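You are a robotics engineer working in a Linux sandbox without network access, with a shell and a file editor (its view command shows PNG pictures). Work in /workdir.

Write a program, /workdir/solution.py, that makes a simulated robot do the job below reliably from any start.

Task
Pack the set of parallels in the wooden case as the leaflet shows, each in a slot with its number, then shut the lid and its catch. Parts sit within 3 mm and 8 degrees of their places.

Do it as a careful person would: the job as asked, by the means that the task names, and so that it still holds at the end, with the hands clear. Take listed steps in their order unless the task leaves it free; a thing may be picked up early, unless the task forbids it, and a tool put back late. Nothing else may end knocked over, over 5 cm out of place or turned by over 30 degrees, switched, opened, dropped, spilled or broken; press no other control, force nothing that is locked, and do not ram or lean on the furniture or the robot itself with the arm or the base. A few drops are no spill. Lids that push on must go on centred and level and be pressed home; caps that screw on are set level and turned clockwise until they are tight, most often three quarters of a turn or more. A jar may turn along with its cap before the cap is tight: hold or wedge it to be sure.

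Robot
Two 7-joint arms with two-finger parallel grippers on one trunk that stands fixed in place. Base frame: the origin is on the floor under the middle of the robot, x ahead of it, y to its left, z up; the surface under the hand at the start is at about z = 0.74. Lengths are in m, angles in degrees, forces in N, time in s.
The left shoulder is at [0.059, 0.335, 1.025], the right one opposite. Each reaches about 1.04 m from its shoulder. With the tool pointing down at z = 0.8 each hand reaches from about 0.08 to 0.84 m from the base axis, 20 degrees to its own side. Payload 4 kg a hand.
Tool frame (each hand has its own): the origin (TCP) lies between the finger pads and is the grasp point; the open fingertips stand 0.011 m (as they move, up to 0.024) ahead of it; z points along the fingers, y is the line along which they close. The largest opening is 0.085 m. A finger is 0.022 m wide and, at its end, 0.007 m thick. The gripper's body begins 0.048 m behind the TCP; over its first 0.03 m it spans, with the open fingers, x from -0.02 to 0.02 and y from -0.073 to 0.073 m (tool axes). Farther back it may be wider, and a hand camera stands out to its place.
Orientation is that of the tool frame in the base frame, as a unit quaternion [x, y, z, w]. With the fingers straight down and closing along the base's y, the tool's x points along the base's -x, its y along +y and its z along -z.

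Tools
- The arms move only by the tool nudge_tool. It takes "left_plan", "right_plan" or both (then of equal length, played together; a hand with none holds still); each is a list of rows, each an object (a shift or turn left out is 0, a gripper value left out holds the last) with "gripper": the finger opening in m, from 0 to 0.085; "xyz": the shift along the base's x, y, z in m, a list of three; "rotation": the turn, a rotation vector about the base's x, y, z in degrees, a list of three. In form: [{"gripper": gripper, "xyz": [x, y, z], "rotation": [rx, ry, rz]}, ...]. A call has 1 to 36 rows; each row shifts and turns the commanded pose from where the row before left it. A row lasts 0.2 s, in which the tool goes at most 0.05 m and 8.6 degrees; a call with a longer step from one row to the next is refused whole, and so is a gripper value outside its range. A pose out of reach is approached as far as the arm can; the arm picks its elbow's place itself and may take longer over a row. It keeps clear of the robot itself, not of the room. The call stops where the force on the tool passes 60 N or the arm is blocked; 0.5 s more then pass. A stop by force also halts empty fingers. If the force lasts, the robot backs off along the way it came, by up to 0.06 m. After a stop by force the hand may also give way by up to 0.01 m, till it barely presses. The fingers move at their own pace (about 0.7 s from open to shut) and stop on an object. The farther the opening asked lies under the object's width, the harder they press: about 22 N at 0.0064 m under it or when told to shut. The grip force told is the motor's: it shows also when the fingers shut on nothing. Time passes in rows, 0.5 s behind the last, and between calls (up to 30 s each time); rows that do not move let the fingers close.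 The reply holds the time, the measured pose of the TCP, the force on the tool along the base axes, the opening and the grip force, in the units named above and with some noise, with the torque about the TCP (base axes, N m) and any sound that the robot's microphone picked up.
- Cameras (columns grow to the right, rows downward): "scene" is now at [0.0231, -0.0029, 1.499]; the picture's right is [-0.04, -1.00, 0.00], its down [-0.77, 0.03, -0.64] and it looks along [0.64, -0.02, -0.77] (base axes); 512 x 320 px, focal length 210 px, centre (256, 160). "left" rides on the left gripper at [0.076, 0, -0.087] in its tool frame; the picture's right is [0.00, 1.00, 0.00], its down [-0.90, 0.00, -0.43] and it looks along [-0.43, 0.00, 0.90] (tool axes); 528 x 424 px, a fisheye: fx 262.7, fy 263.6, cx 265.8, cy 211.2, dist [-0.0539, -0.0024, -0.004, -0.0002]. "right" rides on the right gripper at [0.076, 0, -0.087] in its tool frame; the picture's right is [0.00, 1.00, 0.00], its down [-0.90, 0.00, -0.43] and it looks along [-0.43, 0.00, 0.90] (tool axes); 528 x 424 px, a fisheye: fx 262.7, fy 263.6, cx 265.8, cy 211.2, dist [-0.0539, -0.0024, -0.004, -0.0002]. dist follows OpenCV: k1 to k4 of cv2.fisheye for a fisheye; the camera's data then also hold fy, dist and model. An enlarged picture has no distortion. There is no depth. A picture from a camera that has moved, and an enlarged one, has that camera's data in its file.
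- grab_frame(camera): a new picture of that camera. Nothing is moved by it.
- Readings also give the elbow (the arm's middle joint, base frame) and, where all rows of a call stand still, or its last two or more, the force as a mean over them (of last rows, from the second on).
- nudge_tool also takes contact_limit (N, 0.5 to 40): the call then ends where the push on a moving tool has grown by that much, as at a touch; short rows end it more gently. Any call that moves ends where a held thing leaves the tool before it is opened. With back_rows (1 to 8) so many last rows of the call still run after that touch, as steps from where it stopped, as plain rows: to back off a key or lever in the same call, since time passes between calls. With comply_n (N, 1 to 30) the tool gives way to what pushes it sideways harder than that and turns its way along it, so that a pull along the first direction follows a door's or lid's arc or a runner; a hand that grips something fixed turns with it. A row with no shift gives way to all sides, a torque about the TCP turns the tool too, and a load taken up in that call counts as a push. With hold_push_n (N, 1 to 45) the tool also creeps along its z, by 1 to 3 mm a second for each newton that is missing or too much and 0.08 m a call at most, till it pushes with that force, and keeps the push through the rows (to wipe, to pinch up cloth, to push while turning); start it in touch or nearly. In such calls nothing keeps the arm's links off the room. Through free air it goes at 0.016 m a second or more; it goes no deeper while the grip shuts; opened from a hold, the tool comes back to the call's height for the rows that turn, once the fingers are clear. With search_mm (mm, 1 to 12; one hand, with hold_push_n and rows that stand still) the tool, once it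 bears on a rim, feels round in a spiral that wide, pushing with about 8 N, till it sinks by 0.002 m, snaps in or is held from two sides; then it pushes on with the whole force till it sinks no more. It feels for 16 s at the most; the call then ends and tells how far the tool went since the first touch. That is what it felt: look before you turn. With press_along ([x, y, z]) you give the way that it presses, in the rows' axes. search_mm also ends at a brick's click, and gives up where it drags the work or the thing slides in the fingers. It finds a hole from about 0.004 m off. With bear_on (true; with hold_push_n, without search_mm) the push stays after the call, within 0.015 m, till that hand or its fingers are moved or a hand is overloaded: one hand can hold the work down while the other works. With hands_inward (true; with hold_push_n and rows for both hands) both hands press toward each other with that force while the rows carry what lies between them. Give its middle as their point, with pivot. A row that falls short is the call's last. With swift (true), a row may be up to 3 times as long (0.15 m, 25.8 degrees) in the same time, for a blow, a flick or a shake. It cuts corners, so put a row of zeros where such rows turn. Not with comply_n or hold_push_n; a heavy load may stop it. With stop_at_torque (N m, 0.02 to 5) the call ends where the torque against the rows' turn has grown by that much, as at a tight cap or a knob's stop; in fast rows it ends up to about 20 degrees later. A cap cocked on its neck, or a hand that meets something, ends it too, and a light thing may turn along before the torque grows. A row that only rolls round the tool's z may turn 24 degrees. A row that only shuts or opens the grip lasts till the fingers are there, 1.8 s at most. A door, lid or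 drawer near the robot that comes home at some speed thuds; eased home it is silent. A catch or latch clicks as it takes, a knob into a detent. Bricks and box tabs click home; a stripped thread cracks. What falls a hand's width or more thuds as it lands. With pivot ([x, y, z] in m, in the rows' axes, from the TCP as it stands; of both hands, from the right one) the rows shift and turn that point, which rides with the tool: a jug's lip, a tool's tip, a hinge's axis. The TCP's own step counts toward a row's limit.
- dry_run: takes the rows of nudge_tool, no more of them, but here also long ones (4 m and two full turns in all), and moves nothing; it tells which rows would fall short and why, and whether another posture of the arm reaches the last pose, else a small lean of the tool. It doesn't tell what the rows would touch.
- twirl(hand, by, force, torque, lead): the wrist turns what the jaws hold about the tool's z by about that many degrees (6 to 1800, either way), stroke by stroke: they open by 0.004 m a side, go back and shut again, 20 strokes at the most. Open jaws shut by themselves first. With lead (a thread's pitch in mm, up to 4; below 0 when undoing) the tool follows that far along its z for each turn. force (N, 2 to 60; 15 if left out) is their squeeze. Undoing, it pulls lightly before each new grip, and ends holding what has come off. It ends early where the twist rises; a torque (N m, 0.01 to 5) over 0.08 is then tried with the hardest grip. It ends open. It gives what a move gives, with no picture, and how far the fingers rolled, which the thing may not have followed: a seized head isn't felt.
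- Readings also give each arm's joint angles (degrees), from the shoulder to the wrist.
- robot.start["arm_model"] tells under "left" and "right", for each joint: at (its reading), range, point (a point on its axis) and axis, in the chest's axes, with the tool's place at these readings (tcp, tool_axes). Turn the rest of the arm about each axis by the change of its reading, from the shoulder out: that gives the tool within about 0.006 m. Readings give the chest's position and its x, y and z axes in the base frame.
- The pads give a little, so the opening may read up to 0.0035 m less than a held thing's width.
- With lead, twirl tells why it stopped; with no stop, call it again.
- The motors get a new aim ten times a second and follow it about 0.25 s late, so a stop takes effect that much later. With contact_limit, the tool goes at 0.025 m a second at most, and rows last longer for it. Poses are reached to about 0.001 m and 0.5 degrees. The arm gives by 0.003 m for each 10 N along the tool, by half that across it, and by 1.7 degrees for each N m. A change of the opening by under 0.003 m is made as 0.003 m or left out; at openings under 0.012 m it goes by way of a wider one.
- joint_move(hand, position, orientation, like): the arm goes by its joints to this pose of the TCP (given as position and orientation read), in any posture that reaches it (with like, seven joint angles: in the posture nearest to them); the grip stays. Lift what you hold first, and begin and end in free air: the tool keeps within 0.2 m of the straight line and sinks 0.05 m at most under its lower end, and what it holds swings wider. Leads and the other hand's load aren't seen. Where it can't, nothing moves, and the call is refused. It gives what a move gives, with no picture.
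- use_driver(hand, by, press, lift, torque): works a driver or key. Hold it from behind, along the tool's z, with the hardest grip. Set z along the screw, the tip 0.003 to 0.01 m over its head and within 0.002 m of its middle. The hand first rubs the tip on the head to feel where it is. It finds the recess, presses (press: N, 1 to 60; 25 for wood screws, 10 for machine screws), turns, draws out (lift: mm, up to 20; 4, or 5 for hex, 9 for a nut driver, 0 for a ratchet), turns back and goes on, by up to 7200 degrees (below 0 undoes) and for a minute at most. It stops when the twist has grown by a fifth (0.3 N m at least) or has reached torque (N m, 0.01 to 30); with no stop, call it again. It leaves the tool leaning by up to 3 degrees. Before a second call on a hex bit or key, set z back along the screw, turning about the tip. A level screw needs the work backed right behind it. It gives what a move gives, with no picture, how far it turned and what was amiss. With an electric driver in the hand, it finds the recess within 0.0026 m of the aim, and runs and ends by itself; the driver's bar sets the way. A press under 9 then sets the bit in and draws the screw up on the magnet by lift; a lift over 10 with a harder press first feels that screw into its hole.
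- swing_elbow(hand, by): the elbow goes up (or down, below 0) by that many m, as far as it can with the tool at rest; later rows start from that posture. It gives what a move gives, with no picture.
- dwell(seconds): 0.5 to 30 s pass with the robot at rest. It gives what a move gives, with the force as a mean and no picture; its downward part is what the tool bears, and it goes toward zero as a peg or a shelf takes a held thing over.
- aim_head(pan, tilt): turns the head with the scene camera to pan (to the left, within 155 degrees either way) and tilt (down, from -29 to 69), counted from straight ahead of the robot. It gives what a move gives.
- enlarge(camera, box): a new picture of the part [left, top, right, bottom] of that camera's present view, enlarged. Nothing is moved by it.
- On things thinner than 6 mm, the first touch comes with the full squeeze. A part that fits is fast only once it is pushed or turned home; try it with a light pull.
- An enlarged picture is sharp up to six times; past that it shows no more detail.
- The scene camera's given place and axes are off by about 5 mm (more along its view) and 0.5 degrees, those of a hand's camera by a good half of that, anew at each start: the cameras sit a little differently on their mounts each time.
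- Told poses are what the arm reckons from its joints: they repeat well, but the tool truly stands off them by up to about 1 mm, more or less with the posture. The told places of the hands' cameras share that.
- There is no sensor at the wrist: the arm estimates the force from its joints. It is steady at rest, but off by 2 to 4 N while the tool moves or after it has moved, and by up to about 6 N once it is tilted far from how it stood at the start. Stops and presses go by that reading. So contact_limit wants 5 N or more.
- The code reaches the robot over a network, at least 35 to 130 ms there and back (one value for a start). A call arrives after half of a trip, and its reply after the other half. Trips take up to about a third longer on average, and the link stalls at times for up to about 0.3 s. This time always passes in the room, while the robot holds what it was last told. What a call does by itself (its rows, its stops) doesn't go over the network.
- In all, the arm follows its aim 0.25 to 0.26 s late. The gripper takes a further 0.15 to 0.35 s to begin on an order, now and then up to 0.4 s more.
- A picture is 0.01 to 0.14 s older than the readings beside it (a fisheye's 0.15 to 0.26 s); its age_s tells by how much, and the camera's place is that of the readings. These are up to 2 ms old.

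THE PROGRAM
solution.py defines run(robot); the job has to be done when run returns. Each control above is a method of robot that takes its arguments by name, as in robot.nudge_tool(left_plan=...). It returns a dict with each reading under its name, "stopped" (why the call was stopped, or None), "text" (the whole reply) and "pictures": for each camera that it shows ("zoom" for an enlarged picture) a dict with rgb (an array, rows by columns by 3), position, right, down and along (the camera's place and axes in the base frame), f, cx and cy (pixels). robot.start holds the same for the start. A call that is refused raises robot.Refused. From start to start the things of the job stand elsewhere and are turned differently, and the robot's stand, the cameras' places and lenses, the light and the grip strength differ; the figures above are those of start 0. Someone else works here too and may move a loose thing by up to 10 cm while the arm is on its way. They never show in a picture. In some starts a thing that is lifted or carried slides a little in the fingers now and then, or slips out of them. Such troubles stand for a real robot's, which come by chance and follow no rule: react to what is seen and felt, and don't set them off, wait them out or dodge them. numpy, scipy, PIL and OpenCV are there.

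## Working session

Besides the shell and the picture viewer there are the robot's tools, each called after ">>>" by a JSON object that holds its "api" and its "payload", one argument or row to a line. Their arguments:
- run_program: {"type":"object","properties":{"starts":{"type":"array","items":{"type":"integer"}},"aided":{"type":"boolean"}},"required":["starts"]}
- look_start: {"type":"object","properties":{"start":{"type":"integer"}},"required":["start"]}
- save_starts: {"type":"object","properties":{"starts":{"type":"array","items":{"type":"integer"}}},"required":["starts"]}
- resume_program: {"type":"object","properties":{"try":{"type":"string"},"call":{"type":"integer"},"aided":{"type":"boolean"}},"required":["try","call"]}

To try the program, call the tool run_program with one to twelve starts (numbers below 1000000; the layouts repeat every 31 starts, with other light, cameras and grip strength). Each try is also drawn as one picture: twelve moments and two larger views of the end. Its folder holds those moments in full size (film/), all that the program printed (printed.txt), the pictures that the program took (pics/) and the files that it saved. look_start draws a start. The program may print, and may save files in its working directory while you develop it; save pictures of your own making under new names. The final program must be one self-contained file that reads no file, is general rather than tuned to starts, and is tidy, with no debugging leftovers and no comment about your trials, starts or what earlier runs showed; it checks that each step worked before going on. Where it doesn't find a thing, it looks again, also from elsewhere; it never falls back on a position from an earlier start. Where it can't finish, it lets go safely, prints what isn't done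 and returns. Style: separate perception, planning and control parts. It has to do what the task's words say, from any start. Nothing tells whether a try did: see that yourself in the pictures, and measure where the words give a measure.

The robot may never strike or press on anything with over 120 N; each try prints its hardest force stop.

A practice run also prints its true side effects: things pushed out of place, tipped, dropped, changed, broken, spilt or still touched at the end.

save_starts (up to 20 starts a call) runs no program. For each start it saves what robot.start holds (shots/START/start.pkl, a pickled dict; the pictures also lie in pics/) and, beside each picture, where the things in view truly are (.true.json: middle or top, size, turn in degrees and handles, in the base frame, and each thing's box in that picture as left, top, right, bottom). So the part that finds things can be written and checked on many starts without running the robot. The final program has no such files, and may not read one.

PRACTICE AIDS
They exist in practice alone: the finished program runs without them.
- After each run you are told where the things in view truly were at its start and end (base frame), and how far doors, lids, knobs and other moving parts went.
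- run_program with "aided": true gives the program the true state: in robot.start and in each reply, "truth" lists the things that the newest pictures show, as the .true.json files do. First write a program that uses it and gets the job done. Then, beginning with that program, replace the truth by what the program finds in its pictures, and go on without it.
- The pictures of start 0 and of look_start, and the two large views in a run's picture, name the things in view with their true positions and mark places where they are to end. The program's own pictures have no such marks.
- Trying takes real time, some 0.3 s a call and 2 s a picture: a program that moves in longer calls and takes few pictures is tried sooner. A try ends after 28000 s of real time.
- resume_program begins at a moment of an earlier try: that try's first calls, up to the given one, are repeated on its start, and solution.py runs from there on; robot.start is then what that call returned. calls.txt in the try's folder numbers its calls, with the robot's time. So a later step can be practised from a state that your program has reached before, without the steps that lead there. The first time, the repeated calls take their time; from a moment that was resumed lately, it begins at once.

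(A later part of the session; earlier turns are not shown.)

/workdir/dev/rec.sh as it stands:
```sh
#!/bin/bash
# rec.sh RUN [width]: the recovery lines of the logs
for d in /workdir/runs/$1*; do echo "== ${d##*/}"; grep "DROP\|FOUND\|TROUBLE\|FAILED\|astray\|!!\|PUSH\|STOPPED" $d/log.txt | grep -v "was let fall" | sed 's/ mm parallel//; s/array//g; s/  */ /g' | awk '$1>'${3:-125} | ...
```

>>> {"api": "run_program", "payload": {
  "starts": [0,5,21,27,7,16],
  "aided": true
}}

```text
start 0: the program crashed; ended at 999 s after 468 calls; force stops 0; side effects: none; picture: runs/019_start0/film.png
truly, at the start (base frame, m): wooden case middle [0.636, 0.026, 0.754], turned -177.0 degrees; steel parallel middle [0.536, 0.295, 0.76], turned -90.0 degrees; steel parallel middle [0.568, 0.295, 0.756], turned -90.0 degrees; steel parallel middle [0.6, 0.295, 0.766], turned -90.0 degrees; steel parallel middle [0.632, 0.295, 0.758], turned -90.0 degrees; steel parallel middle [0.664, 0.295, 0.764], turned -90.0 degrees; steel parallel middle [0.696, 0.295, 0.77], turned -90.0 degrees; steel parallel middle [0.728, 0.295, 0.762], turned -90.0 degrees; steel parallel middle [0.76, 0.295, 0.768], turned -90.0 degrees; steel parallel middle [0.536, -0.245, 0.758], turned -90.0 degrees; steel parallel middle [0.568, -0.245, 0.762], turned -90.0 degrees; steel parallel middle [0.6, -0.245, 0.756], turned -90.0 degrees; steel parallel middle [0.632, -0.245, 0.768], turned -90.0 degrees; steel parallel middle [0.664, -0.245, 0.76], turned -90.0 degrees; steel parallel middle [0.696, -0.245, 0.766], turned -90.0 degrees; steel parallel middle [0.728, -0.245, 0.77], turned -90.0 degrees
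truly, at the end (base frame, m): wooden case middle [0.636, 0.026, 0.754], turned -177.0 degrees; steel parallel middle [0.536, 0.295, 0.76], turned -90.0 degrees; steel parallel middle [0.568, 0.295, 0.756], turned -90.0 degrees; steel parallel middle [0.577, 0.023, 0.77], turned -12.0 degrees; steel parallel middle [0.632, 0.295, 0.758], turned -90.0 degrees; steel parallel middle [0.664, 0.295, 0.764], turned -90.0 degrees; steel parallel middle [0.567, -0.057, 0.783], turned 2.0 degrees; steel parallel middle [0.728, 0.295, 0.762], turned -90.0 degrees; steel parallel middle [0.714, -0.028, 0.781], turned 3.0 degrees; steel parallel middle [0.536, -0.245, 0.758], turned -90.0 degrees; steel parallel middle [0.568, -0.245, 0.762], turned -90.0 degrees; steel parallel middle [0.6, -0.245, 0.756], turned -90.0 degrees; steel parallel middle [0.566, -0.034, 0.781], turned 3.0 degrees; steel parallel middle [0.664, -0.245, 0.76], turned -90.0 degrees; steel parallel middle [0.974, -0.019, 0.744], turned -113.0 degrees; steel parallel middle [0.953, 0.043, 0.742], turned -149.0 degrees
Traceback (most recent call last):
  File "solution.py", line 2376, in run
    job.stand_clear()
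    ~~~~~~~~~~~~~~~^^
  File "solution.py", line 2228, in stand_clear
    self.rest(arm)
    ~~~~~~~~~^^^^^
  File "solution.py", line 1767, in rest
    arm.travel(pose, self.boxes_for(arm))
    ~~~~~~~~~~^^^^^^^^^^^^^^^^^^^^^^^^^^^
  File "solution.py", line 1691, in travel
    raise Trouble(f'the {self.hand} arm was stopped on its way')
<run_path>.Trouble: the right arm was stopped on its way

start 5: the program ran to its end; ended at 997 s after 513 calls; force stops 0; side effects: none; picture: runs/019_start5/film.png
truly, at the start (base frame, m): wooden case middle [0.692, 0.086, 0.754], turned 178.0 degrees; steel parallel middle [0.536, 0.345, 0.76], turned -90.0 degrees; steel parallel middle [0.568, 0.345, 0.756], turned -90.0 degrees; steel parallel middle [0.6, 0.345, 0.766], turned -90.0 degrees; steel parallel middle [0.632, 0.345, 0.758], turned -90.0 degrees; steel parallel middle [0.664, 0.345, 0.764], turned -90.0 degrees; steel parallel middle [0.696, 0.345, 0.77], turned -90.0 degrees; steel parallel middle [0.728, 0.345, 0.762], turned -90.0 degrees; steel parallel middle [0.76, 0.345, 0.768], turned -90.0 degrees; steel parallel middle [0.536, -0.195, 0.758], turned -90.0 degrees; steel parallel middle [0.568, -0.195, 0.762], turned -90.0 degrees; steel parallel middle [0.6, -0.195, 0.756], turned -90.0 degrees; steel parallel middle [0.632, -0.195, 0.768], turned -90.0 degrees; steel parallel middle [0.664, -0.195, 0.76], turned -90.0 degrees; steel parallel middle [0.696, -0.195, 0.766], turned -90.0 degrees; steel parallel middle [0.728, -0.195, 0.77], turned -90.0 degrees
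truly, at the end (base frame, m): wooden case middle [0.692, 0.086, 0.754], turned 178.0 degrees; steel parallel middle [0.767, 0.114, 0.773], turned 178.0 degrees; steel parallel middle [0.621, 0.162, 0.769], turned 179.0 degrees; steel parallel middle [0.766, 0.048, 0.779], turned 179.0 degrees; steel parallel middle [0.62, 0.14, 0.771], turned 178.0 degrees; steel parallel middle [0.664, 0.345, 0.764], turned -90.0 degrees; steel parallel middle [0.785, 0.243, 0.742], turned 2.0 degrees; steel parallel middle [0.763, 0.2, 0.742], turned -175.0 degrees; steel parallel middle [0.765, 0.026, 0.781], turned 178.0 degrees; steel parallel middle [0.768, 0.136, 0.771], turned -2.0 degrees; steel parallel middle [0.619, 0.096, 0.775], turned 178.0 degrees; steel parallel middle [0.769, 0.158, 0.769], turned -1.0 degrees; steel parallel middle [0.617, 0.028, 0.781], turned -2.0 degrees; steel parallel middle [0.619, 0.118, 0.773], turned 179.0 degrees; steel parallel middle [0.618, 0.052, 0.779], turned -2.0 degrees; steel parallel middle [0.616, 0.008, 0.783], turned 178.0 degrees

start 21: the program crashed; ended at 889 s after 470 calls; force stops 0; side effects: none; picture: runs/019_start21/film.png
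truly, at the start (base frame, m): wooden case middle [0.578, 0.048, 0.754], turned 175.0 degrees; steel parallel middle [0.486, 0.295, 0.76], turned -90.0 degrees; steel parallel middle [0.518, 0.295, 0.756], turned -90.0 degrees; steel parallel middle [0.55, 0.295, 0.766], turned -90.0 degrees; steel parallel middle [0.582, 0.295, 0.758], turned -90.0 degrees; steel parallel middle [0.614, 0.295, 0.764], turned -90.0 degrees; steel parallel middle [0.646, 0.295, 0.77], turned -90.0 degrees; steel parallel middle [0.678, 0.295, 0.762], turned -90.0 degrees; steel parallel middle [0.71, 0.295, 0.768], turned -90.0 degrees; steel parallel middle [0.486, -0.245, 0.758], turned -90.0 degrees; steel parallel middle [0.518, -0.245, 0.762], turned -90.0 degrees; steel parallel middle [0.55, -0.245, 0.756], turned -90.0 degrees; steel parallel middle [0.582, -0.245, 0.768], turned -90.0 degrees; steel parallel middle [0.614, -0.245, 0.76], turned -90.0 degrees; steel parallel middle [0.646, -0.245, 0.766], turned -90.0 degrees; steel parallel middle [0.678, -0.245, 0.77], turned -90.0 degrees
truly, at the end (base frame, m): wooden case middle [0.578, 0.048, 0.754], turned 175.0 degrees; steel parallel middle [0.567, 0.183, 0.742], turned -173.0 degrees; steel parallel middle [0.518, 0.295, 0.756], turned -90.0 degrees; steel parallel middle [0.504, 0.041, 0.779], turned -5.0 degrees; steel parallel middle [0.582, 0.295, 0.758], turned -90.0 degrees; steel parallel middle [0.614, 0.295, 0.764], turned -90.0 degrees; steel parallel middle [0.54, 0.441, 0.742], turned 0.0 degrees; steel parallel middle [0.653, 0.05, 0.775], turned -5.0 degrees; steel parallel middle [0.5, -0.003, 0.781], turned -5.0 degrees; steel parallel middle [0.486, -0.245, 0.758], turned -90.0 degrees;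 steel parallel middle [0.506, 0.063, 0.775], turned 175.0 degrees; steel parallel middle [0.55, -0.245, 0.756], turned -90.0 degrees; steel parallel middle [0.839, -0.166, 0.742], turned -76.0 degrees; steel parallel middle [0.683, -0.245, 0.77], turned -90.0 degrees; steel parallel middle [0.71, -0.245, 0.764], turned -90.0 degrees; oil phial middle [0.66, 0.355, 0.751], turned 82.0 degrees
Traceback (most recent call last):
  File "solution.py", line 2376, in run
    job.stand_clear()
    ~~~~~~~~~~~~~~~^^
  File "solution.py", line 2228, in stand_clear
    self.rest(arm)
    ~~~~~~~~~^^^^^
  File "solution.py", line 1767, in rest
    arm.travel(pose, self.boxes_for(arm))
    ~~~~~~~~~~^^^^^^^^^^^^^^^^^^^^^^^^^^^
  File "solution.py", line 1686, in travel
    route = find_route(self.reach, start, goal, balls, boxes, hazard)
  File "solution.py", line 1098, in find_route
    raise Trouble('no clear way for the arm')
<run_path>.Trouble: no clear way for the arm

start 27: the program ran to its end; ended at 914 s after 423 calls; force stops 0; side effects: none; picture: runs/019_start27/film.png
truly, at the start (base frame, m): wooden case middle [0.653, 0.096, 0.754], turned 160.0 degrees; steel parallel middle [0.486, 0.345, 0.76], turned -90.0 degrees; steel parallel middle [0.518, 0.345, 0.756], turned -90.0 degrees; steel parallel middle [0.55, 0.345, 0.766], turned -90.0 degrees; steel parallel middle [0.582, 0.345, 0.758], turned -90.0 degrees; steel parallel middle [0.614, 0.345, 0.764], turned -90.0 degrees; steel parallel middle [0.646, 0.345, 0.77], turned -90.0 degrees; steel parallel middle [0.678, 0.345, 0.762], turned -90.0 degrees; steel parallel middle [0.71, 0.345, 0.768], turned -90.0 degrees; steel parallel middle [0.486, -0.195, 0.758], turned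 -90.0 degrees; steel parallel middle [0.518, -0.195, 0.762], turned -90.0 degrees; steel parallel middle [0.55, -0.195, 0.756], turned -90.0 degrees; steel parallel middle [0.582, -0.195, 0.768], turned -90.0 degrees; steel parallel middle [0.614, -0.195, 0.76], turned -90.0 degrees; steel parallel middle [0.646, -0.195, 0.766], turned -90.0 degrees; steel parallel middle [0.678, -0.195, 0.77], turned -90.0 degrees
truly, at the end (base frame, m): wooden case middle [0.653, 0.096, 0.754], turned 160.0 degrees; steel parallel middle [0.486, 0.345, 0.76], turned -90.0 degrees; steel parallel middle [0.518, 0.345, 0.756], turned -90.0 degrees; steel parallel middle [0.711, 0.035, 0.779], turned 160.0 degrees; steel parallel middle [0.603, 0.171, 0.771], turned 160.0 degrees; steel parallel middle [0.719, 0.058, 0.777], turned 160.0 degrees; steel parallel middle [0.557, 0.047, 0.783], turned 160.0 degrees; steel parallel middle [0.726, 0.079, 0.775], turned 160.0 degrees; steel parallel middle [0.54, 0.481, 0.742], turned 180.0 degrees; steel parallel middle [0.742, 0.12, 0.771], turned -20.0 degrees; steel parallel middle [0.587, 0.13, 0.775], turned 160.0 degrees; steel parallel middle [0.551, -0.195, 0.756], turned -90.0 degrees; steel parallel middle [0.619, -0.072, 0.742], turned 9.0 degrees; steel parallel middle [0.534, -0.226, 0.756], turned -91.0 degrees; steel parallel middle [0.572, 0.086, 0.779], turned -20.0 degrees; steel parallel middle [0.58, 0.109, 0.777], turned -20.0 degrees

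start 7: the program crashed; ended at 296 s after 151 calls; force stops 0; side effects: none; picture: runs/019_start7/film.png
truly, at the start (base frame, m): wooden case middle [0.62, 0.006, 0.754], turned -12.0 degrees; steel parallel middle [0.486, 0.295, 0.76], turned -90.0 degrees; steel parallel middle [0.518, 0.295, 0.756], turned -90.0 degrees; steel parallel middle [0.55, 0.295, 0.766], turned -90.0 degrees; steel parallel middle [0.582, 0.295, 0.758], turned -90.0 degrees; steel parallel middle [0.614, 0.295, 0.764], turned -90.0 degrees; steel parallel middle [0.646, 0.295, 0.77], turned -90.0 degrees; steel parallel middle [0.678, 0.295, 0.762], turned -90.0 degrees; steel parallel middle [0.71, 0.295, 0.768], turned -90.0 degrees; steel parallel middle [0.486, -0.245, 0.758], turned -90.0 degrees; steel parallel middle [0.518, -0.245, 0.762], turned -90.0 degrees; steel parallel middle [0.55, -0.245, 0.756], turned -90.0 degrees; steel parallel middle [0.582, -0.245, 0.768], turned -90.0 degrees; steel parallel middle [0.614, -0.245, 0.76], turned -90.0 degrees; steel parallel middle [0.646, -0.245, 0.766], turned -90.0 degrees; steel parallel middle [0.678, -0.245, 0.77], turned -90.0 degrees
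truly, at the end (base frame, m): wooden case middle [0.62, 0.006, 0.754], turned -12.0 degrees; steel parallel middle [0.486, 0.295, 0.76], turned -90.0 degrees; steel parallel middle [0.518, 0.295, 0.756], turned -90.0 degrees; steel parallel middle [0.55, 0.295, 0.766], turned -90.0 degrees; steel parallel middle [0.582, 0.295, 0.758], turned -90.0 degrees; steel parallel middle [0.614, 0.295, 0.764], turned -90.0 degrees; steel parallel middle [0.646, 0.296, 0.77], turned -90.0 degrees; steel parallel middle [0.678, 0.295, 0.762], turned -90.0 degrees; steel parallel middle [0.486, -0.245, 0.758], turned -90.0 degrees; steel parallel middle [0.518, -0.245, 0.762], turned -90.0 degrees; steel parallel middle [0.55, -0.245, 0.756], turned -90.0 degrees; steel parallel middle [0.582, -0.245, 0.768], turned -90.0 degrees; steel parallel middle [0.614, -0.245, 0.76], turned -90.0 degrees; steel parallel middle [0.646, -0.245, 0.766], turned -89.0 degrees; steel parallel middle [0.673, -0.232, 0.756], turned -86.0 degrees; steel parallel middle [0.713, -0.245, 0.764], turned -90.0 degrees
solution.py:997: RuntimeWarning: Mean of empty slice.
  middles = points.mean(axis=0)
  ret = um.true_divide(
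Traceback (most recent call last):
  File "solution.py", line 2370, in run
    step()
    ~~~~^^
  File "solution.py", line 2118, in pack
    self.move_one(kind)
    ~~~~~~~~~~~~~^^^^^^
  File "solution.py", line 2098, in move_one
    arm.way_out = self.grasp(arm, move)
                  ~~~~~~~~~~^^^^^^^^^^^
  File "solution.py", line 2337, in grasp
    return _grasp(self, arm, move, in_air)
  File "solution.py", line 1934, in grasp
    arm.travel(arm.reach.pose(move.start.shifted(out) @ grip.tool), self.boxes_for(arm), grip.opening, rest=2)
    ~~~~~~~~~~^^^^^^^^^^^^^^^^^^^^^^^^^^^^^^^^^^^^^^^^^^^^^^^^^^^^^^^^^^^^^^^^^^^^^^^^^^^^^^^^^^^^^^^^^^^^^^^^
  File "solution.py", line 1686, in travel
    route = find_route(self.reach, start, goal, balls, boxes, hazard)
  File "solution.py", line 1093, in find_route
    nodes += lowest_clear(reach, poses[np.lexsort((poses[:, 0], poses[:, 1] // 0.1))],
             ~~~~~~~~~~~~^^^^^^^^^^^^^^^^^^^^^^^^^^^^^^^^^^^^^^^^^^^^^^^^^^^^^^^^^^^^^
  File "solution.py", line 1032, in lowest_clear
    usable[some] = reach.clearance(poses[some], balls, boxes) > CLEARANCE + 3 * MM
                   ~~~~~~~~~~~~~~~^^^^^^^^^^^^^^^^^^^^^^^^^^^
  File "solution.py", line 998, in clearance
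    sizes = np.linalg.norm(points - middles, axis=-1).max(axis=0) + radii
            ~~~~~~~~~~~~~~~~~~~~~~~~~~~~~~~~~~~~~~~~~~~~~^^^^^^^^
ValueError: zero-size array to reduction operation maximum which has no identity

start 16: the program crashed; ended at 201 s after 98 calls; force stops 0; side effects: none; picture: runs/019_start16/film.png
truly, at the start (base frame, m): wooden case middle [0.629, -0.021, 0.754], turned -25.0 degrees; steel parallel middle [0.486, 0.295, 0.76], turned -90.0 degrees; steel parallel middle [0.518, 0.295, 0.756], turned -90.0 degrees; steel parallel middle [0.55, 0.295, 0.766], turned -90.0 degrees; steel parallel middle [0.582, 0.295, 0.758], turned -90.0 degrees; steel parallel middle [0.614, 0.295, 0.764], turned -90.0 degrees; steel parallel middle [0.646, 0.295, 0.77], turned -90.0 degrees; steel parallel middle [0.678, 0.295, 0.762], turned -90.0 degrees; steel parallel middle [0.71, 0.295, 0.768], turned -90.0 degrees; steel parallel middle [0.486, -0.245, 0.758], turned -90.0 degrees; steel parallel middle [0.518, -0.245, 0.762], turned -90.0 degrees; steel parallel middle [0.55, -0.245, 0.756], turned -90.0 degrees; steel parallel middle [0.582, -0.245, 0.768], turned -90.0 degrees; steel parallel middle [0.614, -0.245, 0.76], turned -90.0 degrees; steel parallel middle [0.646, -0.245, 0.766], turned -90.0 degrees; steel parallel middle [0.678, -0.245, 0.77], turned -90.0 degrees
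truly, at the end (base frame, m): wooden case middle [0.629, -0.021, 0.754], turned -25.0 degrees; steel parallel middle [0.486, 0.295, 0.76], turned -90.0 degrees; steel parallel middle [0.518, 0.295, 0.756], turned -90.0 degrees; steel parallel middle [0.55, 0.295, 0.766], turned -90.0 degrees; steel parallel middle [0.582, 0.295, 0.758], turned -90.0 degrees; steel parallel middle [0.614, 0.295, 0.764], turned -90.0 degrees; steel parallel middle [0.646, 0.295, 0.77], turned -90.0 degrees; steel parallel middle [0.678, 0.295, 0.762], turned -90.0 degrees; steel parallel middle [0.71, 0.295, 0.768], turned -90.0 degrees; steel parallel middle [0.486, -0.245, 0.758], turned -90.0 degrees; steel parallel middle [0.518, -0.245, 0.762], turned -90.0 degrees; steel parallel middle [0.55, -0.245, 0.756], turned -90.0 degrees; steel parallel middle [0.582, -0.245, 0.768], turned -90.0 degrees; steel parallel middle [0.614, -0.245, 0.76], turned -90.0 degrees; steel parallel middle [0.646, -0.245, 0.766], turned -90.0 degrees; steel parallel middle [0.678, -0.245, 0.77], turned -90.0 degrees
solution.py:997: RuntimeWarning: Mean of empty slice.
  middles = points.mean(axis=0)
  ret = um.true_divide(
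Traceback (most recent call last):
  File "solution.py", line 2370, in run
    step()
    ~~~~^^
  File "solution.py", line 2118, in pack
    self.move_one(kind)
    ~~~~~~~~~~~~~^^^^^^
  File "solution.py", line 2098, in move_one
    arm.way_out = self.grasp(arm, move)
                  ~~~~~~~~~~^^^^^^^^^^^
  File "solution.py", line 2337, in grasp
    return _grasp(self, arm, move, in_air)
  File "solution.py", line 1934, in grasp
    arm.travel(arm.reach.pose(move.start.shifted(out) @ grip.tool), self.boxes_for(arm), grip.opening, rest=2)
    ~~~~~~~~~~^^^^^^^^^^^^^^^^^^^^^^^^^^^^^^^^^^^^^^^^^^^^^^^^^^^^^^^^^^^^^^^^^^^^^^^^^^^^^^^^^^^^^^^^^^^^^^^^
  File "solution.py", line 1686, in travel
    route = find_route(self.reach, start, goal, balls, boxes, hazard)
  File "solution.py", line 1093, in find_route
    nodes += lowest_clear(reach, poses[np.lexsort((poses[:, 0], poses[:, 1] // 0.1))],
             ~~~~~~~~~~~~^^^^^^^^^^^^^^^^^^^^^^^^^^^^^^^^^^^^^^^^^^^^^^^^^^^^^^^^^^^^^
  File "solution.py", line 1032, in lowest_clear
    usable[some] = reach.clearance(poses[some], balls, boxes) > CLEARANCE + 3 * MM
                   ~~~~~~~~~~~~~~~^^^^^^^^^^^^^^^^^^^^^^^^^^^
  File "solution.py", line 998, in clearance
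    sizes = np.linalg.norm(points - middles, axis=-1).max(axis=0) + radii
            ~~~~~~~~~~~~~~~~~~~~~~~~~~~~~~~~~~~~~~~~~~~~~^^^^^^^^
ValueError: zero-size array to reduction operation maximum which has no identity
```

```bash
cd /workdir; dev/rec.sh 019 190; grep -h probe runs/019_start0/log.txt runs/019_start27/log.txt | cut -c12-100
```

```text
== 019_start0
 131.7 v022 FOUND oil bottle near [0.5872 0.2769] 4 (([0.634 , 0.4046, 0.751 ]), ([-1., 0., 0.]), 61) TRUE []
 131.7 v022 astray onward False width 22.0 play 0.012 tool z [ 0. 0. -1.]
 149.5 v023 astray seat True width 12.4 play 0.012 tool z [ 0. 0.7 -0.71]
 149.5 v023 TROUBLE no clear way for the arm
 149.5 v023 TROUBLE there is no place to put the oil bottle down
 149.5 v023 FAILED tools the oil bottle could not be packed
 167.0 v024 DROP 46 0.56 [0.613 0.061 0.859] case [ 0.022 -0.039 0.091]
 194.5 v028 FOUND 46 near [0.6131 0.0613] 4 (([0.6185, 0.1616, 0.742 ]), ([ 0., 1., -0.]), -30) TRUE [([0.629, 0.181, 0.742], -30.0, 90), ([0.728, -0.245, 0.77], -90.0, 0)]
 194.5 v028 astray onward False width 46.0 play 0.012 tool z [ 0.15 -0.09 -0.98]
 216.4 v029 astray seat True width 4.0 play 0.012 tool z [ 0. 0.71 -0.7 ]
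 216.4 v029 TROUBLE no clear way for the arm
 227.3 v029 TROUBLE the 46 was laid down
 236.0 v033 FOUND 46 near [0.54 0.417] 4 (([0.5395, 0.4171, 0.742 ]), ([ 0., 1., -0.]), 0) TRUE [([0.539, 0.44, 0.742], 0.0, 90), ([0.728, -0.245, 0.77], -90.0, 0)]
 236.0 v033 astray onward False width 46.0 play 0.012 tool z [ 0. -0. -1.]
 252.6 v034 astray seat True width 4.0 play 0.012 tool z [ 0. 0.71 -0.71]
 308.0 v042 !! right None ['heard: thud'] False [ 27.4 61.1 10.1 40.6 -11.2 49.6 4.2]
 308.0 v042 DROP 46 0.7 [0.814 0.013 0.895] case [-0.177 0.02 0.127]
 325.0 v046 FOUND 46 near [0.8142 0.0129] 4 (([0.942 , 0.0631, 0.742 ]), ([ 0., -1., -0.]), 31) TRUE [([0.567, -0.057, 0.783], 2.0, 0), ([0.953, 0.043, 0.742], -149.0, 90)]
 325.0 v046 TROUBLE the 46 is out of reach
 325.0 v046 FAILED 46 the 46 mm parallel could not be packed
 340.0 v047 DROP 42 0.38 [0.725 0.126 0.851] case [-0.094 -0.098 0.083]
 360.9 v051 FOUND 42 near [0.7253 0.126 ] 4 (([0.7279, 0.1861, 0.782 ]), ([0., 0., 1.]), -68) TRUE [([0.727, 0.185, 0.761], -68.0, 0), ([0.632, -0.245, 0.768], -90.0, 0)]
 360.9 v051 astray seat False width 4.0 play 0.012 tool z [ 0.07 -0.16 -0.98]
 449.7 v066 !! right None ['heard: thud'] False [20. 61.9 3.1 32.6 -3.5 50.5 4.6]
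 449.7 v066 DROP 38 0.56 [ 0.874 -0.045 0.944] case [-0.234 0.079 0.176]
 461.7 v070 FOUND 38 near [ 0.8736 -0.0449] 4 (([ 0.9563, -0.0108, 0.742 ]), ([-0., 1., -0.]), -113) TRUE [([0.6, 0.295, 0.766], -90.0, 0), ([0.974, -0.019, 0.744], -113.0, 88)]
 481.8 v071 DROP 38 0.81 [ 0.562 -0.01 0.855] case [0.076 0.031 0.087]
 509.7 v075 FOUND 38 near [ 0.5621 -0.0103] 4 (([0.5724, 0.0048, 0.77 ]), ([-0., 1., -0.]), -12) TRUE [([0.576, 0.023, 0.77], -12.0, 90), ([0.974, -0.019, 0.744], -113.0, 88)]
 509.7 v075 astray onward False width 38.0 play 0.012 tool z [ 0.17 -0.03 -0.98]
 525.1 v076 TROUBLE no clear way for the arm
 525.1 v076 TROUBLE there is no place to put the 38 down
 525.1 v076 FAILED 38 the 38 mm parallel could not be packed
 566.7 v084 TROUBLE the 34 rests on the rim of its place
 571.2 v084 astray seat False width 4.0 play 0.012 tool z [ 0. 0. -1.]
 606.4 v094 TROUBLE the 34 is not in its place
 631.6 v098 FOUND 34 near [0.5649 0.0089] 4 None TRUE [([0.664, 0.295, 0.764], -90.0, 0)]
 656.2 v103 FOUND 34 near [0.5229 0.1402] 4 None TRUE [([0.664, 0.295, 0.764], -90.0, 0)]
 690.9 v108 FOUND 34 near [0.4936 0.5249] 4 None TRUE [([0.664, 0.295, 0.764], -90.0, 0)]
 733.6 v114 FOUND 34 near [0.544 0.525] 4 None TRUE [([0.664, 0.295, 0.764], -90.0, 0)]
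 748.0 v118 FOUND 34 near [0.7938 0.5235] 4 None TRUE [([0.664, 0.295, 0.764], -90.0, 0)]
 781.8 v124 FOUND 34 near [0.6309 0.52 ] 4 None TRUE [([0.664, 0.295, 0.764], -90.0, 0)]
 802.8 v129 FOUND 34 near [ 0.8643 -0.1972] 4 None TRUE [([0.664, 0.295, 0.764], -90.0, 0)]
 832.0 v134 FOUND 34 near [ 0.5782 -0.0243] 4 (([0.5672, 0.0381, 0.7742]), ([-0.01, -1. , 0.09]), 5) TRUE [([0.664, 0.295, 0.764], -90.0, 0)]
 832.0 v134 astray onward False width 34.0 play 0.012 tool z [ 0.15 0.11 -0.98]
 847.8 v135 astray seat True width 4.0 play 0.012 tool z [ 0. -0.71 -0.7 ]
 898.1 v142 TROUBLE the 34 is not in its place
 919.9 v146 FOUND 34 near [0.565 0.0088] 4 (([0.5666, 0.0092, 0.8053]), ([ 0., -0., 1.]), 3) TRUE [([0.664, 0.295, 0.764], -90.0, 0)]
 919.9 v146 astray seat False width 4.0 play 0.012 tool z [ 0. -0. -1.]
 950.1 v151 TROUBLE the 34 rests on the rim of its place
 950.1 v151 astray seat False width 4.0 play 0.012 tool z [ 0. 0. -1.]
 956.6 v152 TROUBLE the 34 did not come between the fingers
 978.9 v156 FOUND 34 near [0.5655 0.0104] 4 (([0.5716, 0.0048, 0.7728]), ([ 0., 1., -0.]), -7) TRUE [([0.664, 0.295, 0.764], -90.0, 0)]
 988.5 v156 astray onward False width 34.0 play 0.012 tool z [ 0.17 -0.02 -0.98]
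 993.5 v156 !! right None [] OUT OF REACH [ 68.5 84.4 113.2 76.7 90.1 -106.4 -175.4]
 993.5 v156 TROUBLE the right arm was stopped on its way
 993.5 v156 astray onward False width 34.0 play 0.012 tool z [ 0.17 -0.02 -0.98]
 997.2 v156 !! right None [] OUT OF REACH [ 69.8 81.7 108. 77.1 94. -101.8 -175. ]
 997.2 v156 TROUBLE the right arm was stopped on its way
 997.2 v156 FAILED 34 the 34 mm parallel could not be packed
 999.2 v156 !! right None [] OUT OF REACH [ 69.6 80.2 108.8 75.8 95.1 -102.9 -175.6]
== 019_start16
 146.5 v024 astray seat False width 16.0 play 0.012 tool z [ 0. -0. -1.]
 156.8 v025 DROP oilstone 0.11 [ 0.547 -0.294 0.849] case [ 0.04 -0.284 0.081]
 166.3 v029 FOUND oilstone near [ 0.5471 -0.2936] 4 (([ 0.5389, -0.3295, 0.76 ]), ([-0., -0., 1.]), -5) TRUE []
 166.3 v029 astray seat False width 16.0 play 0.012 tool z [-0. -0. -1.]
== 019_start21
 135.7 v022 FOUND oil bottle near [0.5752 0.2487] 4 (([0.6821, 0.3508, 0.751 ]), ([-1., 0., 0.]), 22) TRUE []
 135.7 v022 TROUBLE the oil bottle is out of reach
 135.7 v022 FAILED tools the oil bottle could not be packed
 153.8 v023 DROP 46 0.79 [0.509 0.028 0.863] case [0.067 0.024 0.095]
 175.3 v027 FOUND 46 near [0.5092 0.0277] 4 (([0.5082, 0.0347, 0.77 ]), ([-0., 1., -0.]), -27) TRUE [([0.519, 0.056, 0.77], -27.0, 90), ([0.678, -0.245, 0.77], -90.0, 0)]
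 175.3 v027 astray onward False width 46.0 play 0.012 tool z [ 0.15 -0.08 -0.98]
 188.6 v028 TROUBLE no clear way for the arm
 201.7 v028 TROUBLE the 46 was laid down
 210.4 v032 FOUND 46 near [0.54 0.417] 4 (([0.5381, 0.4172, 0.742 ]), ([-0., -1., 0.]), 180) TRUE [([0.538, 0.441, 0.742], 0.0, 90), ([0.678, -0.245, 0.77], -90.0, 0)]
 210.4 v032 astray onward False width 46.0 play 0.012 tool z [ 0. -0. -1.]
 228.1 v033 astray seat True width 4.0 play 0.012 tool z [-0.03 0.75 -0.66]
 228.1 v033 TROUBLE no clear way for the arm
 242.3 v033 TROUBLE the 46 was laid down
 251.0 v037 FOUND 46 near [0.54 0.417] 4 (([0.54 , 0.4168, 0.742 ]), ([0., 1., 0.]), -1) TRUE [([0.54, 0.441, 0.742], -1.0, 90), ([0.678, -0.245, 0.77], -90.0, 0)]
 251.0 v037 astray onward False width 46.0 play 0.012 tool z [ 0. -0. -1.]
 269.1 v038 astray seat True width 4.0 play 0.012 tool z [-0.03 0.75 -0.66]
 269.1 v038 TROUBLE no clear way for the arm
 279.9 v038 TROUBLE the 46 was laid down
 279.9 v038 FAILED 46 the 46 mm parallel could not be packed
 324.7 v046 DROP 42 0.13 [ 0.698 -0.223 0.866] case [-0.146 0.255 0.098]
 336.3 v050 FOUND 42 near [ 0.6985 -0.2229] 4 (([ 0.7115, -0.2448, 0.7829]), ([-0. , 0.65, 0.76]), 90) TRUE [([0.5, -0.003, 0.781], -5.0, 0), ([0.633, -0.231, 0.767], -90.0, 55)]
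 336.3 v050 TROUBLE the 42 is out of reach
 336.3 v050 FAILED 42 the 42 mm parallel could not be packed
 348.1 v051 TROUBLE the 38 is not where it was
 361.4 v055 FOUND 38 near [ 0.6467 -0.2444] 4 (([ 0.6558, -0.2448, 0.7831]), ([0.01, 0.14, 0.99]), 90) TRUE [([0.546, 0.295, 0.766], -90.0, 13), ([0.65, -0.245, 0.766], -90.0, 16)]
 361.4 v055 astray seat False width 4.0 play 0.012 tool z [-0.14 0.01 -0.99]
 375.3 v056 TROUBLE the 38 did not come between the fingers
 388.6 v060 FOUND 38 near [ 0.6551 -0.2448] 4 (([ 0.6521, -0.2304, 0.7729]), ([0.01, 0.91, 0.42]), 91) TRUE [([0.546, 0.295, 0.766], -90.0, 13), ([0.651, -0.245, 0.766], -90.0, 19)]
 397.6 v060 astray onward False width 38.0 play 0.012 tool z [ 0.42 0.02 -0.91]
 416.7 v061 TROUBLE the 38 did not come between the fingers
 433.3 v065 FOUND 38 near [ 0.653 -0.2319] 4 (([ 0.6885, -0.2442, 0.7911]), ([ 0. , -0.27, 0.96]), -90) TRUE [([0.546, 0.295, 0.766], -90.0, 13), ([0.652, -0.237, 0.756], -83.0, 90)]
 443.6 v066 TROUBLE the 38 is not where it was
 459.7 v070 FOUND 38 near [0.5496 0.2946] 4 (([0.5402, 0.4185, 0.7402]), ([-0.01, 0.9 , -0.43]), 0) TRUE [([0.546, 0.295, 0.766], -90.0, 13), ([0.652, -0.237, 0.756], -83.0, 90)]
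 459.7 v070 TROUBLE the 38 is out of reach
 459.7 v070 FAILED 38 the 38 mm parallel could not be packed
 475.2 v071 DROP 34 -1 [0.614 0.295 0.82 ] case [-0.014 -0.253 0.052]
 485.2 v075 FOUND 34 near [0.6138 0.2947] 4 (([0.5425, 0.2946, 0.784 ]), ([0.01, 0.14, 0.99]), -90) TRUE [([0.614, 0.295, 0.764], -90.0, 0)]
 485.2 v075 astray seat False width 4.0 play 0.012 tool z [ 0.14 -0.01 -0.99]
 520.4 v083 TROUBLE the 34 rests on the rim of its place
 520.4 v083 astray seat False width 4.0 play 0.012 tool z [ 0. -0. -1.]
 546.3 v091 TROUBLE the 34 rests on the rim of its place
 546.3 v091 astray seat False width 4.0 play 0.012 tool z [-0. 0. -1.]
 573.3 v099 TROUBLE the 34 rests on the rim of its place
 573.3 v099 astray seat False width 4.0 play 0.012 tool z [ 0. -0. -1.]
 600.2 v107 TROUBLE the 34 rests on the rim of its place
 600.2 v107 astray seat False width 4.0 play 0.012 tool z [ 0. -0. -1.]
 627.1 v112 TROUBLE the 34 rests on the rim of its place
 627.1 v112 astray seat False width 4.0 play 0.012 tool z [-0. 0. -1.]
 653.6 v117 TROUBLE the 34 rests on the rim of its place
 653.6 v117 astray seat False width 4.0 play 0.012 tool z [-0. 0. -1.]
 680.2 v122 TROUBLE the 34 rests on the rim of its place
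 680.2 v122 astray seat False width 4.0 play 0.012 tool z [-0. 0. -1.]
 706.1 v127 TROUBLE the 34 rests on the rim of its place
 706.1 v127 FAILED 34 the 34 mm parallel could not be packed
 785.7 v136 DROP 26 0.32 [ 0.825 -0.114 0.846] case [-0.259 0.14 0.078]
 802.1 v140 FOUND 26 near [ 0.825 -0.1138] 4 (([ 0.853 , -0.1622, 0.742 ]), ([-0., -1., -0.]), -76) TRUE [([0.486, 0.295, 0.76], -90.0, 0), ([0.839, -0.166, 0.742], -76.0, 90)]
 820.9 v141 DROP 26 0.66 [0.624 0.108 0.847] case [-0.041 -0.064 0.079]
 845.3 v145 FOUND 26 near [0.6242 0.1075] 4 (([0.612 , 0.1684, 0.7585]), ([ 0.32, -0.93, -0.19]), -59) TRUE [([0.601, 0.163, 0.761], -58.0, 103), ([0.839, -0.166, 0.742], -76.0, 90)]
 845.3 v145 astray onward False width 26.0 play 0.012 tool z [-0.01 -0.38 -0.93]
 864.9 v146 astray seat True width 4.0 play 0.012 tool z [-0. 0.71 -0.71]
 877.5 v147 TROUBLE no clear way for the arm
 877.5 v147 FAILED 26 the 26 mm parallel could not be packed
 889.5 v147 TROUBLE no clear way for the arm
 889.5 v147 FAILED 22 the 22 mm parallel could not be packed
 889.5 v147 TROUBLE no clear way for the arm
 889.5 v147 FAILED 18 the 18 mm parallel could not be packed
== 019_start27
 158.6 v024 astray seat False width 16.0 play 0.012 tool z [ 0.12 0.32 -0.94]
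 200.7 v032 TROUBLE the oilstone rests on the rim of its place
 207.0 v032 astray seat False width 16.0 play 0.012 tool z [ 0.02 0.06 -1. ]
 250.0 v040 DROP 46 0.94 [0.703 0.024 0.866] case [-0.072 0.048 0.098]
 272.2 v044 FOUND 46 near [0.7033 0.0238] 4 (([0.7085, 0.0133, 0.77 ]), ([ 0., -1., 0.]), 160) TRUE [([0.717, 0.035, 0.77], 160.0, 90), ([0.678, -0.195, 0.77], -90.0, 0)]
 272.2 v044 astray onward False width 46.0 play 0.012 tool z [ 0.16 -0.06 -0.98]
 291.3 v045 astray seat True width 4.0 play 0.012 tool z [-0. 0.71 -0.71]
 387.8 v060 !! right None ['heard: thud, thud'] False [14.7 29.9 -8. 81. 4.2 69.3 27.9]
 387.8 v060 DROP 42 0.22 [ 0.532 -0.16 0.97 ] case [0.027 0.28 0.202]
 411.4 v064 FOUND 42 near [ 0.5323 -0.1598] 4 (([ 0.6219, -0.093 , 0.742 ]), ([-0., 1., -0.]), 9) TRUE [([0.71, 0.345, 0.768], -90.0, 0), ([0.619, -0.072, 0.742], 9.0, 90)]
 431.0 v065 DROP 42 0.15 [0.69 0.255 0.841] case [ 0.021 -0.164 0.073]
 442.1 v069 FOUND 42 near [0.6897 0.2554] 4 (([0.7187, 0.2988, 0.756 ]), ([ 0. , -0.95, 0.32]), 51) TRUE [([0.735, 0.287, 0.749], -129.0, 69), ([0.619, -0.072, 0.742], 9.0, 90)]
 442.1 v069 astray onward False width 41.1 play 0.012 tool z [ 0.11 0.14 -0.98]
 460.2 v070 astray seat True width 4.0 play 0.012 tool z [ 0.61 0.35 -0.71]
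 460.2 v070 TROUBLE no clear way for the arm
 472.6 v070 TROUBLE the 42 was laid down
 498.0 v074 FOUND 42 near [0.5412 0.4999] 4 (([0.5379, 0.4922, 0.742 ]), ([ 0., -1., -0.]), -1) TRUE [([0.538, 0.472, 0.742], 178.0, 90), ([0.619, -0.072, 0.742], 9.0, 90)]
 498.0 v074 astray onward False width 42.0 play 0.012 tool z [ 0. -0. -1.]
 517.6 v075 astray seat True width 4.0 play 0.012 tool z [ 0.61 0.35 -0.71]
 517.6 v075 TROUBLE no clear way for the arm
 531.3 v075 TROUBLE the 42 was laid down
 556.0 v079 FOUND 42 near [0.54 0.501] 4 (([0.5394, 0.5013, 0.742 ]), ([-0., 1., 0.]), -180) TRUE [([0.54, 0.481, 0.742], 180.0, 90), ([0.619, -0.072, 0.742], 9.0, 90)]
 556.0 v079 FAILED 42 the 42 mm parallel could not be packed
 788.1 v104 !! right None ['heard: thud'] False [27.8 28. 8.5 80.3 -3.9 72. 48.7]
 788.1 v104 DROP 26 0.27 [ 0.519 -0.14 0.988] case [0.046 0.266 0.221]
 813.7 v108 FOUND 26 near [ 0.5188 -0.1402] 4 (([ 0.5475, -0.2262, 0.7536]), ([-0., 1., 0.]), 89) TRUE [([0.486, 0.345, 0.76], -90.0, 0), ([0.534, -0.226, 0.756], -91.0, 90)]
 813.7 v108 astray onward False width 26.0 play 0.012 tool z [ 0. -0. -1.]
 830.7 v109 TROUBLE no clear way for the arm
 830.7 v109 TROUBLE there is no place to put the 26 down
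 830.7 v109 FAILED 26 the 26 mm parallel could not be packed
== 019_start5
 143.1 v024 astray seat False width 70.0 play 0.012 tool z [ 0.18 0.29 -0.94]
 154.0 v025 DROP oilstone 0.04 [ 0.616 -0.24 0.902] case [0.067 0.326 0.134]
 164.1 v029 FOUND oilstone near [ 0.6161 -0.2404] 4 (([ 0.5994, -0.2828, 0.76 ]), ([-0., 0., 1.]), 148) TRUE []
 164.1 v029 astray seat False width 70.0 play 0.012 tool z [ 0.18 0.29 -0.94]
 217.7 v037 DROP 46 -1 [ 0.727 -0.198 0.824] case [-0.045 0.28 0.056]
 233.6 v041 FOUND 46 near [ 0.7272 -0.1979] 4 (([ 0.7277, -0.1952, 0.793 ]), ([ 0., -0., 1.]), 89) TRUE [([0.696, 0.345, 0.77], -90.0, 0), ([0.728, -0.195, 0.77], -90.0, 0)]
 233.6 v041 astray seat False width 4.0 play 0.012 tool z [ 0. 0.17 -0.98]
 290.5 v049 DROP 46 0.29 [0.734 0.181 0.846] case [-0.04 -0.099 0.078]
 309.9 v053 FOUND 46 near [0.7337 0.1812] 4 None TRUE [([0.725, 0.256, 0.79], 7.0, 90), ([0.616, 0.008, 0.783], 178.0, 0)]
 326.7 v058 FOUND 46 near [0.7186 0.2881] 4 (([0.6647, 0.3409, 0.7862]), ([-0.03, -0.56, 0.83]), 91) TRUE [([0.725, 0.256, 0.79], 7.0, 90), ([0.616, 0.008, 0.783], 178.0, 0)]
 326.7 v058 TROUBLE the 46 is out of reach
 326.7 v058 FAILED 46 the 46 mm parallel could not be packed
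 488.3 v081 DROP 34 0.14 [ 0.648 -0.236 0.864] case [0.036 0.321 0.096]
 499.1 v085 FOUND 34 near [ 0.6482 -0.2364] 4 None TRUE [([0.664, 0.345, 0.764], -90.0, 0)]
 520.1 v090 FOUND 34 near [0.7718 0.2389] 4 (([0.7789, 0.2717, 0.742 ]), ([0., 1., 0.]), -179) TRUE [([0.664, 0.345, 0.764], -90.0, 0)]
 520.1 v090 astray onward False width 34.0 play 0.012 tool z [ 0.17 0. -0.98]
 536.4 v091 TROUBLE the 34 did not come between the fingers
 546.3 v095 FOUND 34 near [0.7796 0.2716] 4 None TRUE [([0.664, 0.345, 0.764], -90.0, 0)]
 569.2 v101 FOUND 34 near [ 0.677 -0.2892] 4 (([ 0.6805, -0.2618, 0.7819]), ([-0.18, -0.03, 0.98]), -99) TRUE [([0.664, 0.345, 0.764], -90.0, 0)]
 569.2 v101 astray seat False width 4.0 play 0.012 tool z [ 0.03 0.35 -0.94]
 605.3 v105 TROUBLE the 34 is out of reach
 605.3 v105 FAILED 34 the 34 mm parallel could not be packed
 658.6 v110 DROP 30 0.43 [0.75 0.172 0.843] case [-0.057 -0.091 0.075]
 676.6 v114 FOUND 30 near [0.7505 0.1723] 4 (([0.7493, 0.2284, 0.7433]), ([ 0.06, -1. , -0.03]), 25) TRUE [([0.756, 0.215, 0.745], -155.0, 85), ([0.619, 0.096, 0.775], 178.0, 0)]
 676.6 v114 astray onward False width 30.0 play 0.012 tool z [ 0.22 0.07 -0.97]
 693.1 v115 TROUBLE the 30 did not come between the fingers
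 703.4 v119 FOUND 30 near [0.7497 0.2286] 4 (([0.762 , 0.2152, 0.742 ]), ([-0., -1., -0.]), 5) TRUE [([0.763, 0.2, 0.742], -175.0, 90), ([0.619, 0.096, 0.775], 178.0, 0)]
 703.4 v119 TROUBLE the 30 is out of reach
 703.4 v119 FAILED 30 the 30 mm parallel could not be packed
 763.5 v124 DROP 26 0.97 [0.615 0.118 0.846] case [ 0.077 -0.032 0.078]
 785.0 v128 FOUND 26 near [0.6154 0.1178] 4 (([0.6199, 0.115 , 0.794 ]), ([ 0., -0., 1.]), -1) TRUE [([0.767, 0.114, 0.773], 178.0, 0), ([0.62, 0.115, 0.781], 179.0, 0)]
 785.0 v128 astray seat False width 4.0 play 0.012 tool z [ 0. -0. -1.]
 822.5 v133 DROP 22 0.1 [0.662 0.311 0.854] case [ 0.036 -0.226 0.086]
 833.6 v137 FOUND 22 near [0.6617 0.3107] 4 (([0.6325, 0.3456, 0.769 ]), ([-0., -0., 1.]), 90) TRUE [([0.632, 0.346, 0.758], -90.0, 0), ([0.536, -0.195, 0.758], -90.0, 0)]
 833.6 v137 astray seat False width 4.0 play 0.012 tool z [ 0. 0. -1.]
 912.2 v146 DROP 18 0.47 [0.633 0.222 0.822] case [ 0.062 -0.137 0.054]
 930.2 v150 FOUND 18 near [0.6331 0.2216] 4 (([0.6337, 0.2265, 0.758 ]), ([ 0. , -0.37, 0.93]), 41) TRUE [([0.634, 0.227, 0.749], -139.0, 0), ([0.6, -0.195, 0.756], -90.0, 0)]
 930.2 v150 astray seat False width 4.0 play 0.012 tool z [ 0.24 -0.28 -0.93]
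== 019_start7
 133.1 v024 astray seat False width 16.0 play 0.012 tool z [ 0. 0. -1.]
 165.1 v032 TROUBLE the oilstone rests on the rim of its place
 169.3 v032 astray seat False width 16.0 play 0.012 tool z [-0.01 -0.06 -1. ]
 209.1 v040 DROP 46 -1 [0.646 0.3 0.824] case [-0.034 0.29 0.056]
 221.9 v044 FOUND 46 near [0.6461 0.2995] 4 (([0.6453, 0.2961, 0.7921]), ([-0. , -0.55, 0.83]), -90) TRUE [([0.646, 0.296, 0.77], -90.0, 0), ([0.678, -0.245, 0.77], -90.0, 0)]
 240.5 v045 DROP 46 0.09 [ 0.667 -0.19 0.85 ] case [ 0.085 -0.185 0.082]
 254.9 v049 FOUND 46 near [ 0.667 -0.1897] 4 (([ 0.6981, -0.2293, 0.757 ]), ([-0., 1., 0.]), 96) TRUE [([0.646, 0.296, 0.77], -90.0, 0), ([0.675, -0.232, 0.756], -84.0, 90)]
 254.9 v049 astray onward False width 46.0 play 0.012 tool z [ 0. -0. -1.]
 278.7 v050 TROUBLE the 46 did not come between the fingers
 295.9 v054 FOUND 46 near [ 0.6983 -0.2297] 4 (([ 0.6964, -0.2307, 0.755 ]), ([0., 1., 0.]), 94) TRUE [([0.646, 0.296, 0.77], -90.0, 0), ([0.673, -0.232, 0.756], -86.0, 90)]
 295.9 v054 astray onward False width 46.0 play 0.012 tool z [ 0. 0. -1.]
   probe held 0.004 [(46, 0)]
   probe open 0.0101 [(46, 0)]
   probe up 0.0101 [(46, 0)]
   probe held 0.004 [(46, 0), (42, 0)]
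   probe open 0.0101 [(46, 0), (42, 0)]
   probe up 0.0101 [(46, 0), (42, 0)]
   probe held 0.004 [(46, 0), (42, 0), (42, 0)]
   probe open 0.0101 [(46, 0), (42, 0), (42, 0)]
   probe up 0.0101 [(46, 0), (42, 0), (42, 0)]
   probe held 0.004 [(38, 90), (46, 0), (42, 0), (42, 0)]
   probe open 0.0101 [(38, 90), (46, 0), (42, 0), (42, 0)]
   probe up 0.0101 [(38, 90), (46, 0), (42, 0), (42, 0)]
   probe held 0.004 [(38, 90), (46, 0), (42, 0), (42, 0)]
   probe open 0.0101 [(38, 90), (46, 0), (42, 0), (42, 0)]
   probe up 0.0101 [(38, 90), (46, 0), (42, 0), (42, 0)]
   probe held 0.0128 []
   probe open 0.0244 []
   probe up 0.0244 []
   probe held 0.0161 []
   probe open 0.0279 []
   probe up 0.0279 []
   probe held 0.0161 []
   probe open 0.0279 []
   probe up 0.0279 []
   probe held 0.004 [(46, 1)]
   probe open 0.0099 [(46, 0)]
   probe up 0.0099 [(46, 0)]
   probe held 0.004 [(46, 0), (46, 0)]
   probe open 0.0099 [(46, 0), (46, 0)]
   probe up 0.0099 [(46, 0), (46, 0)]
```

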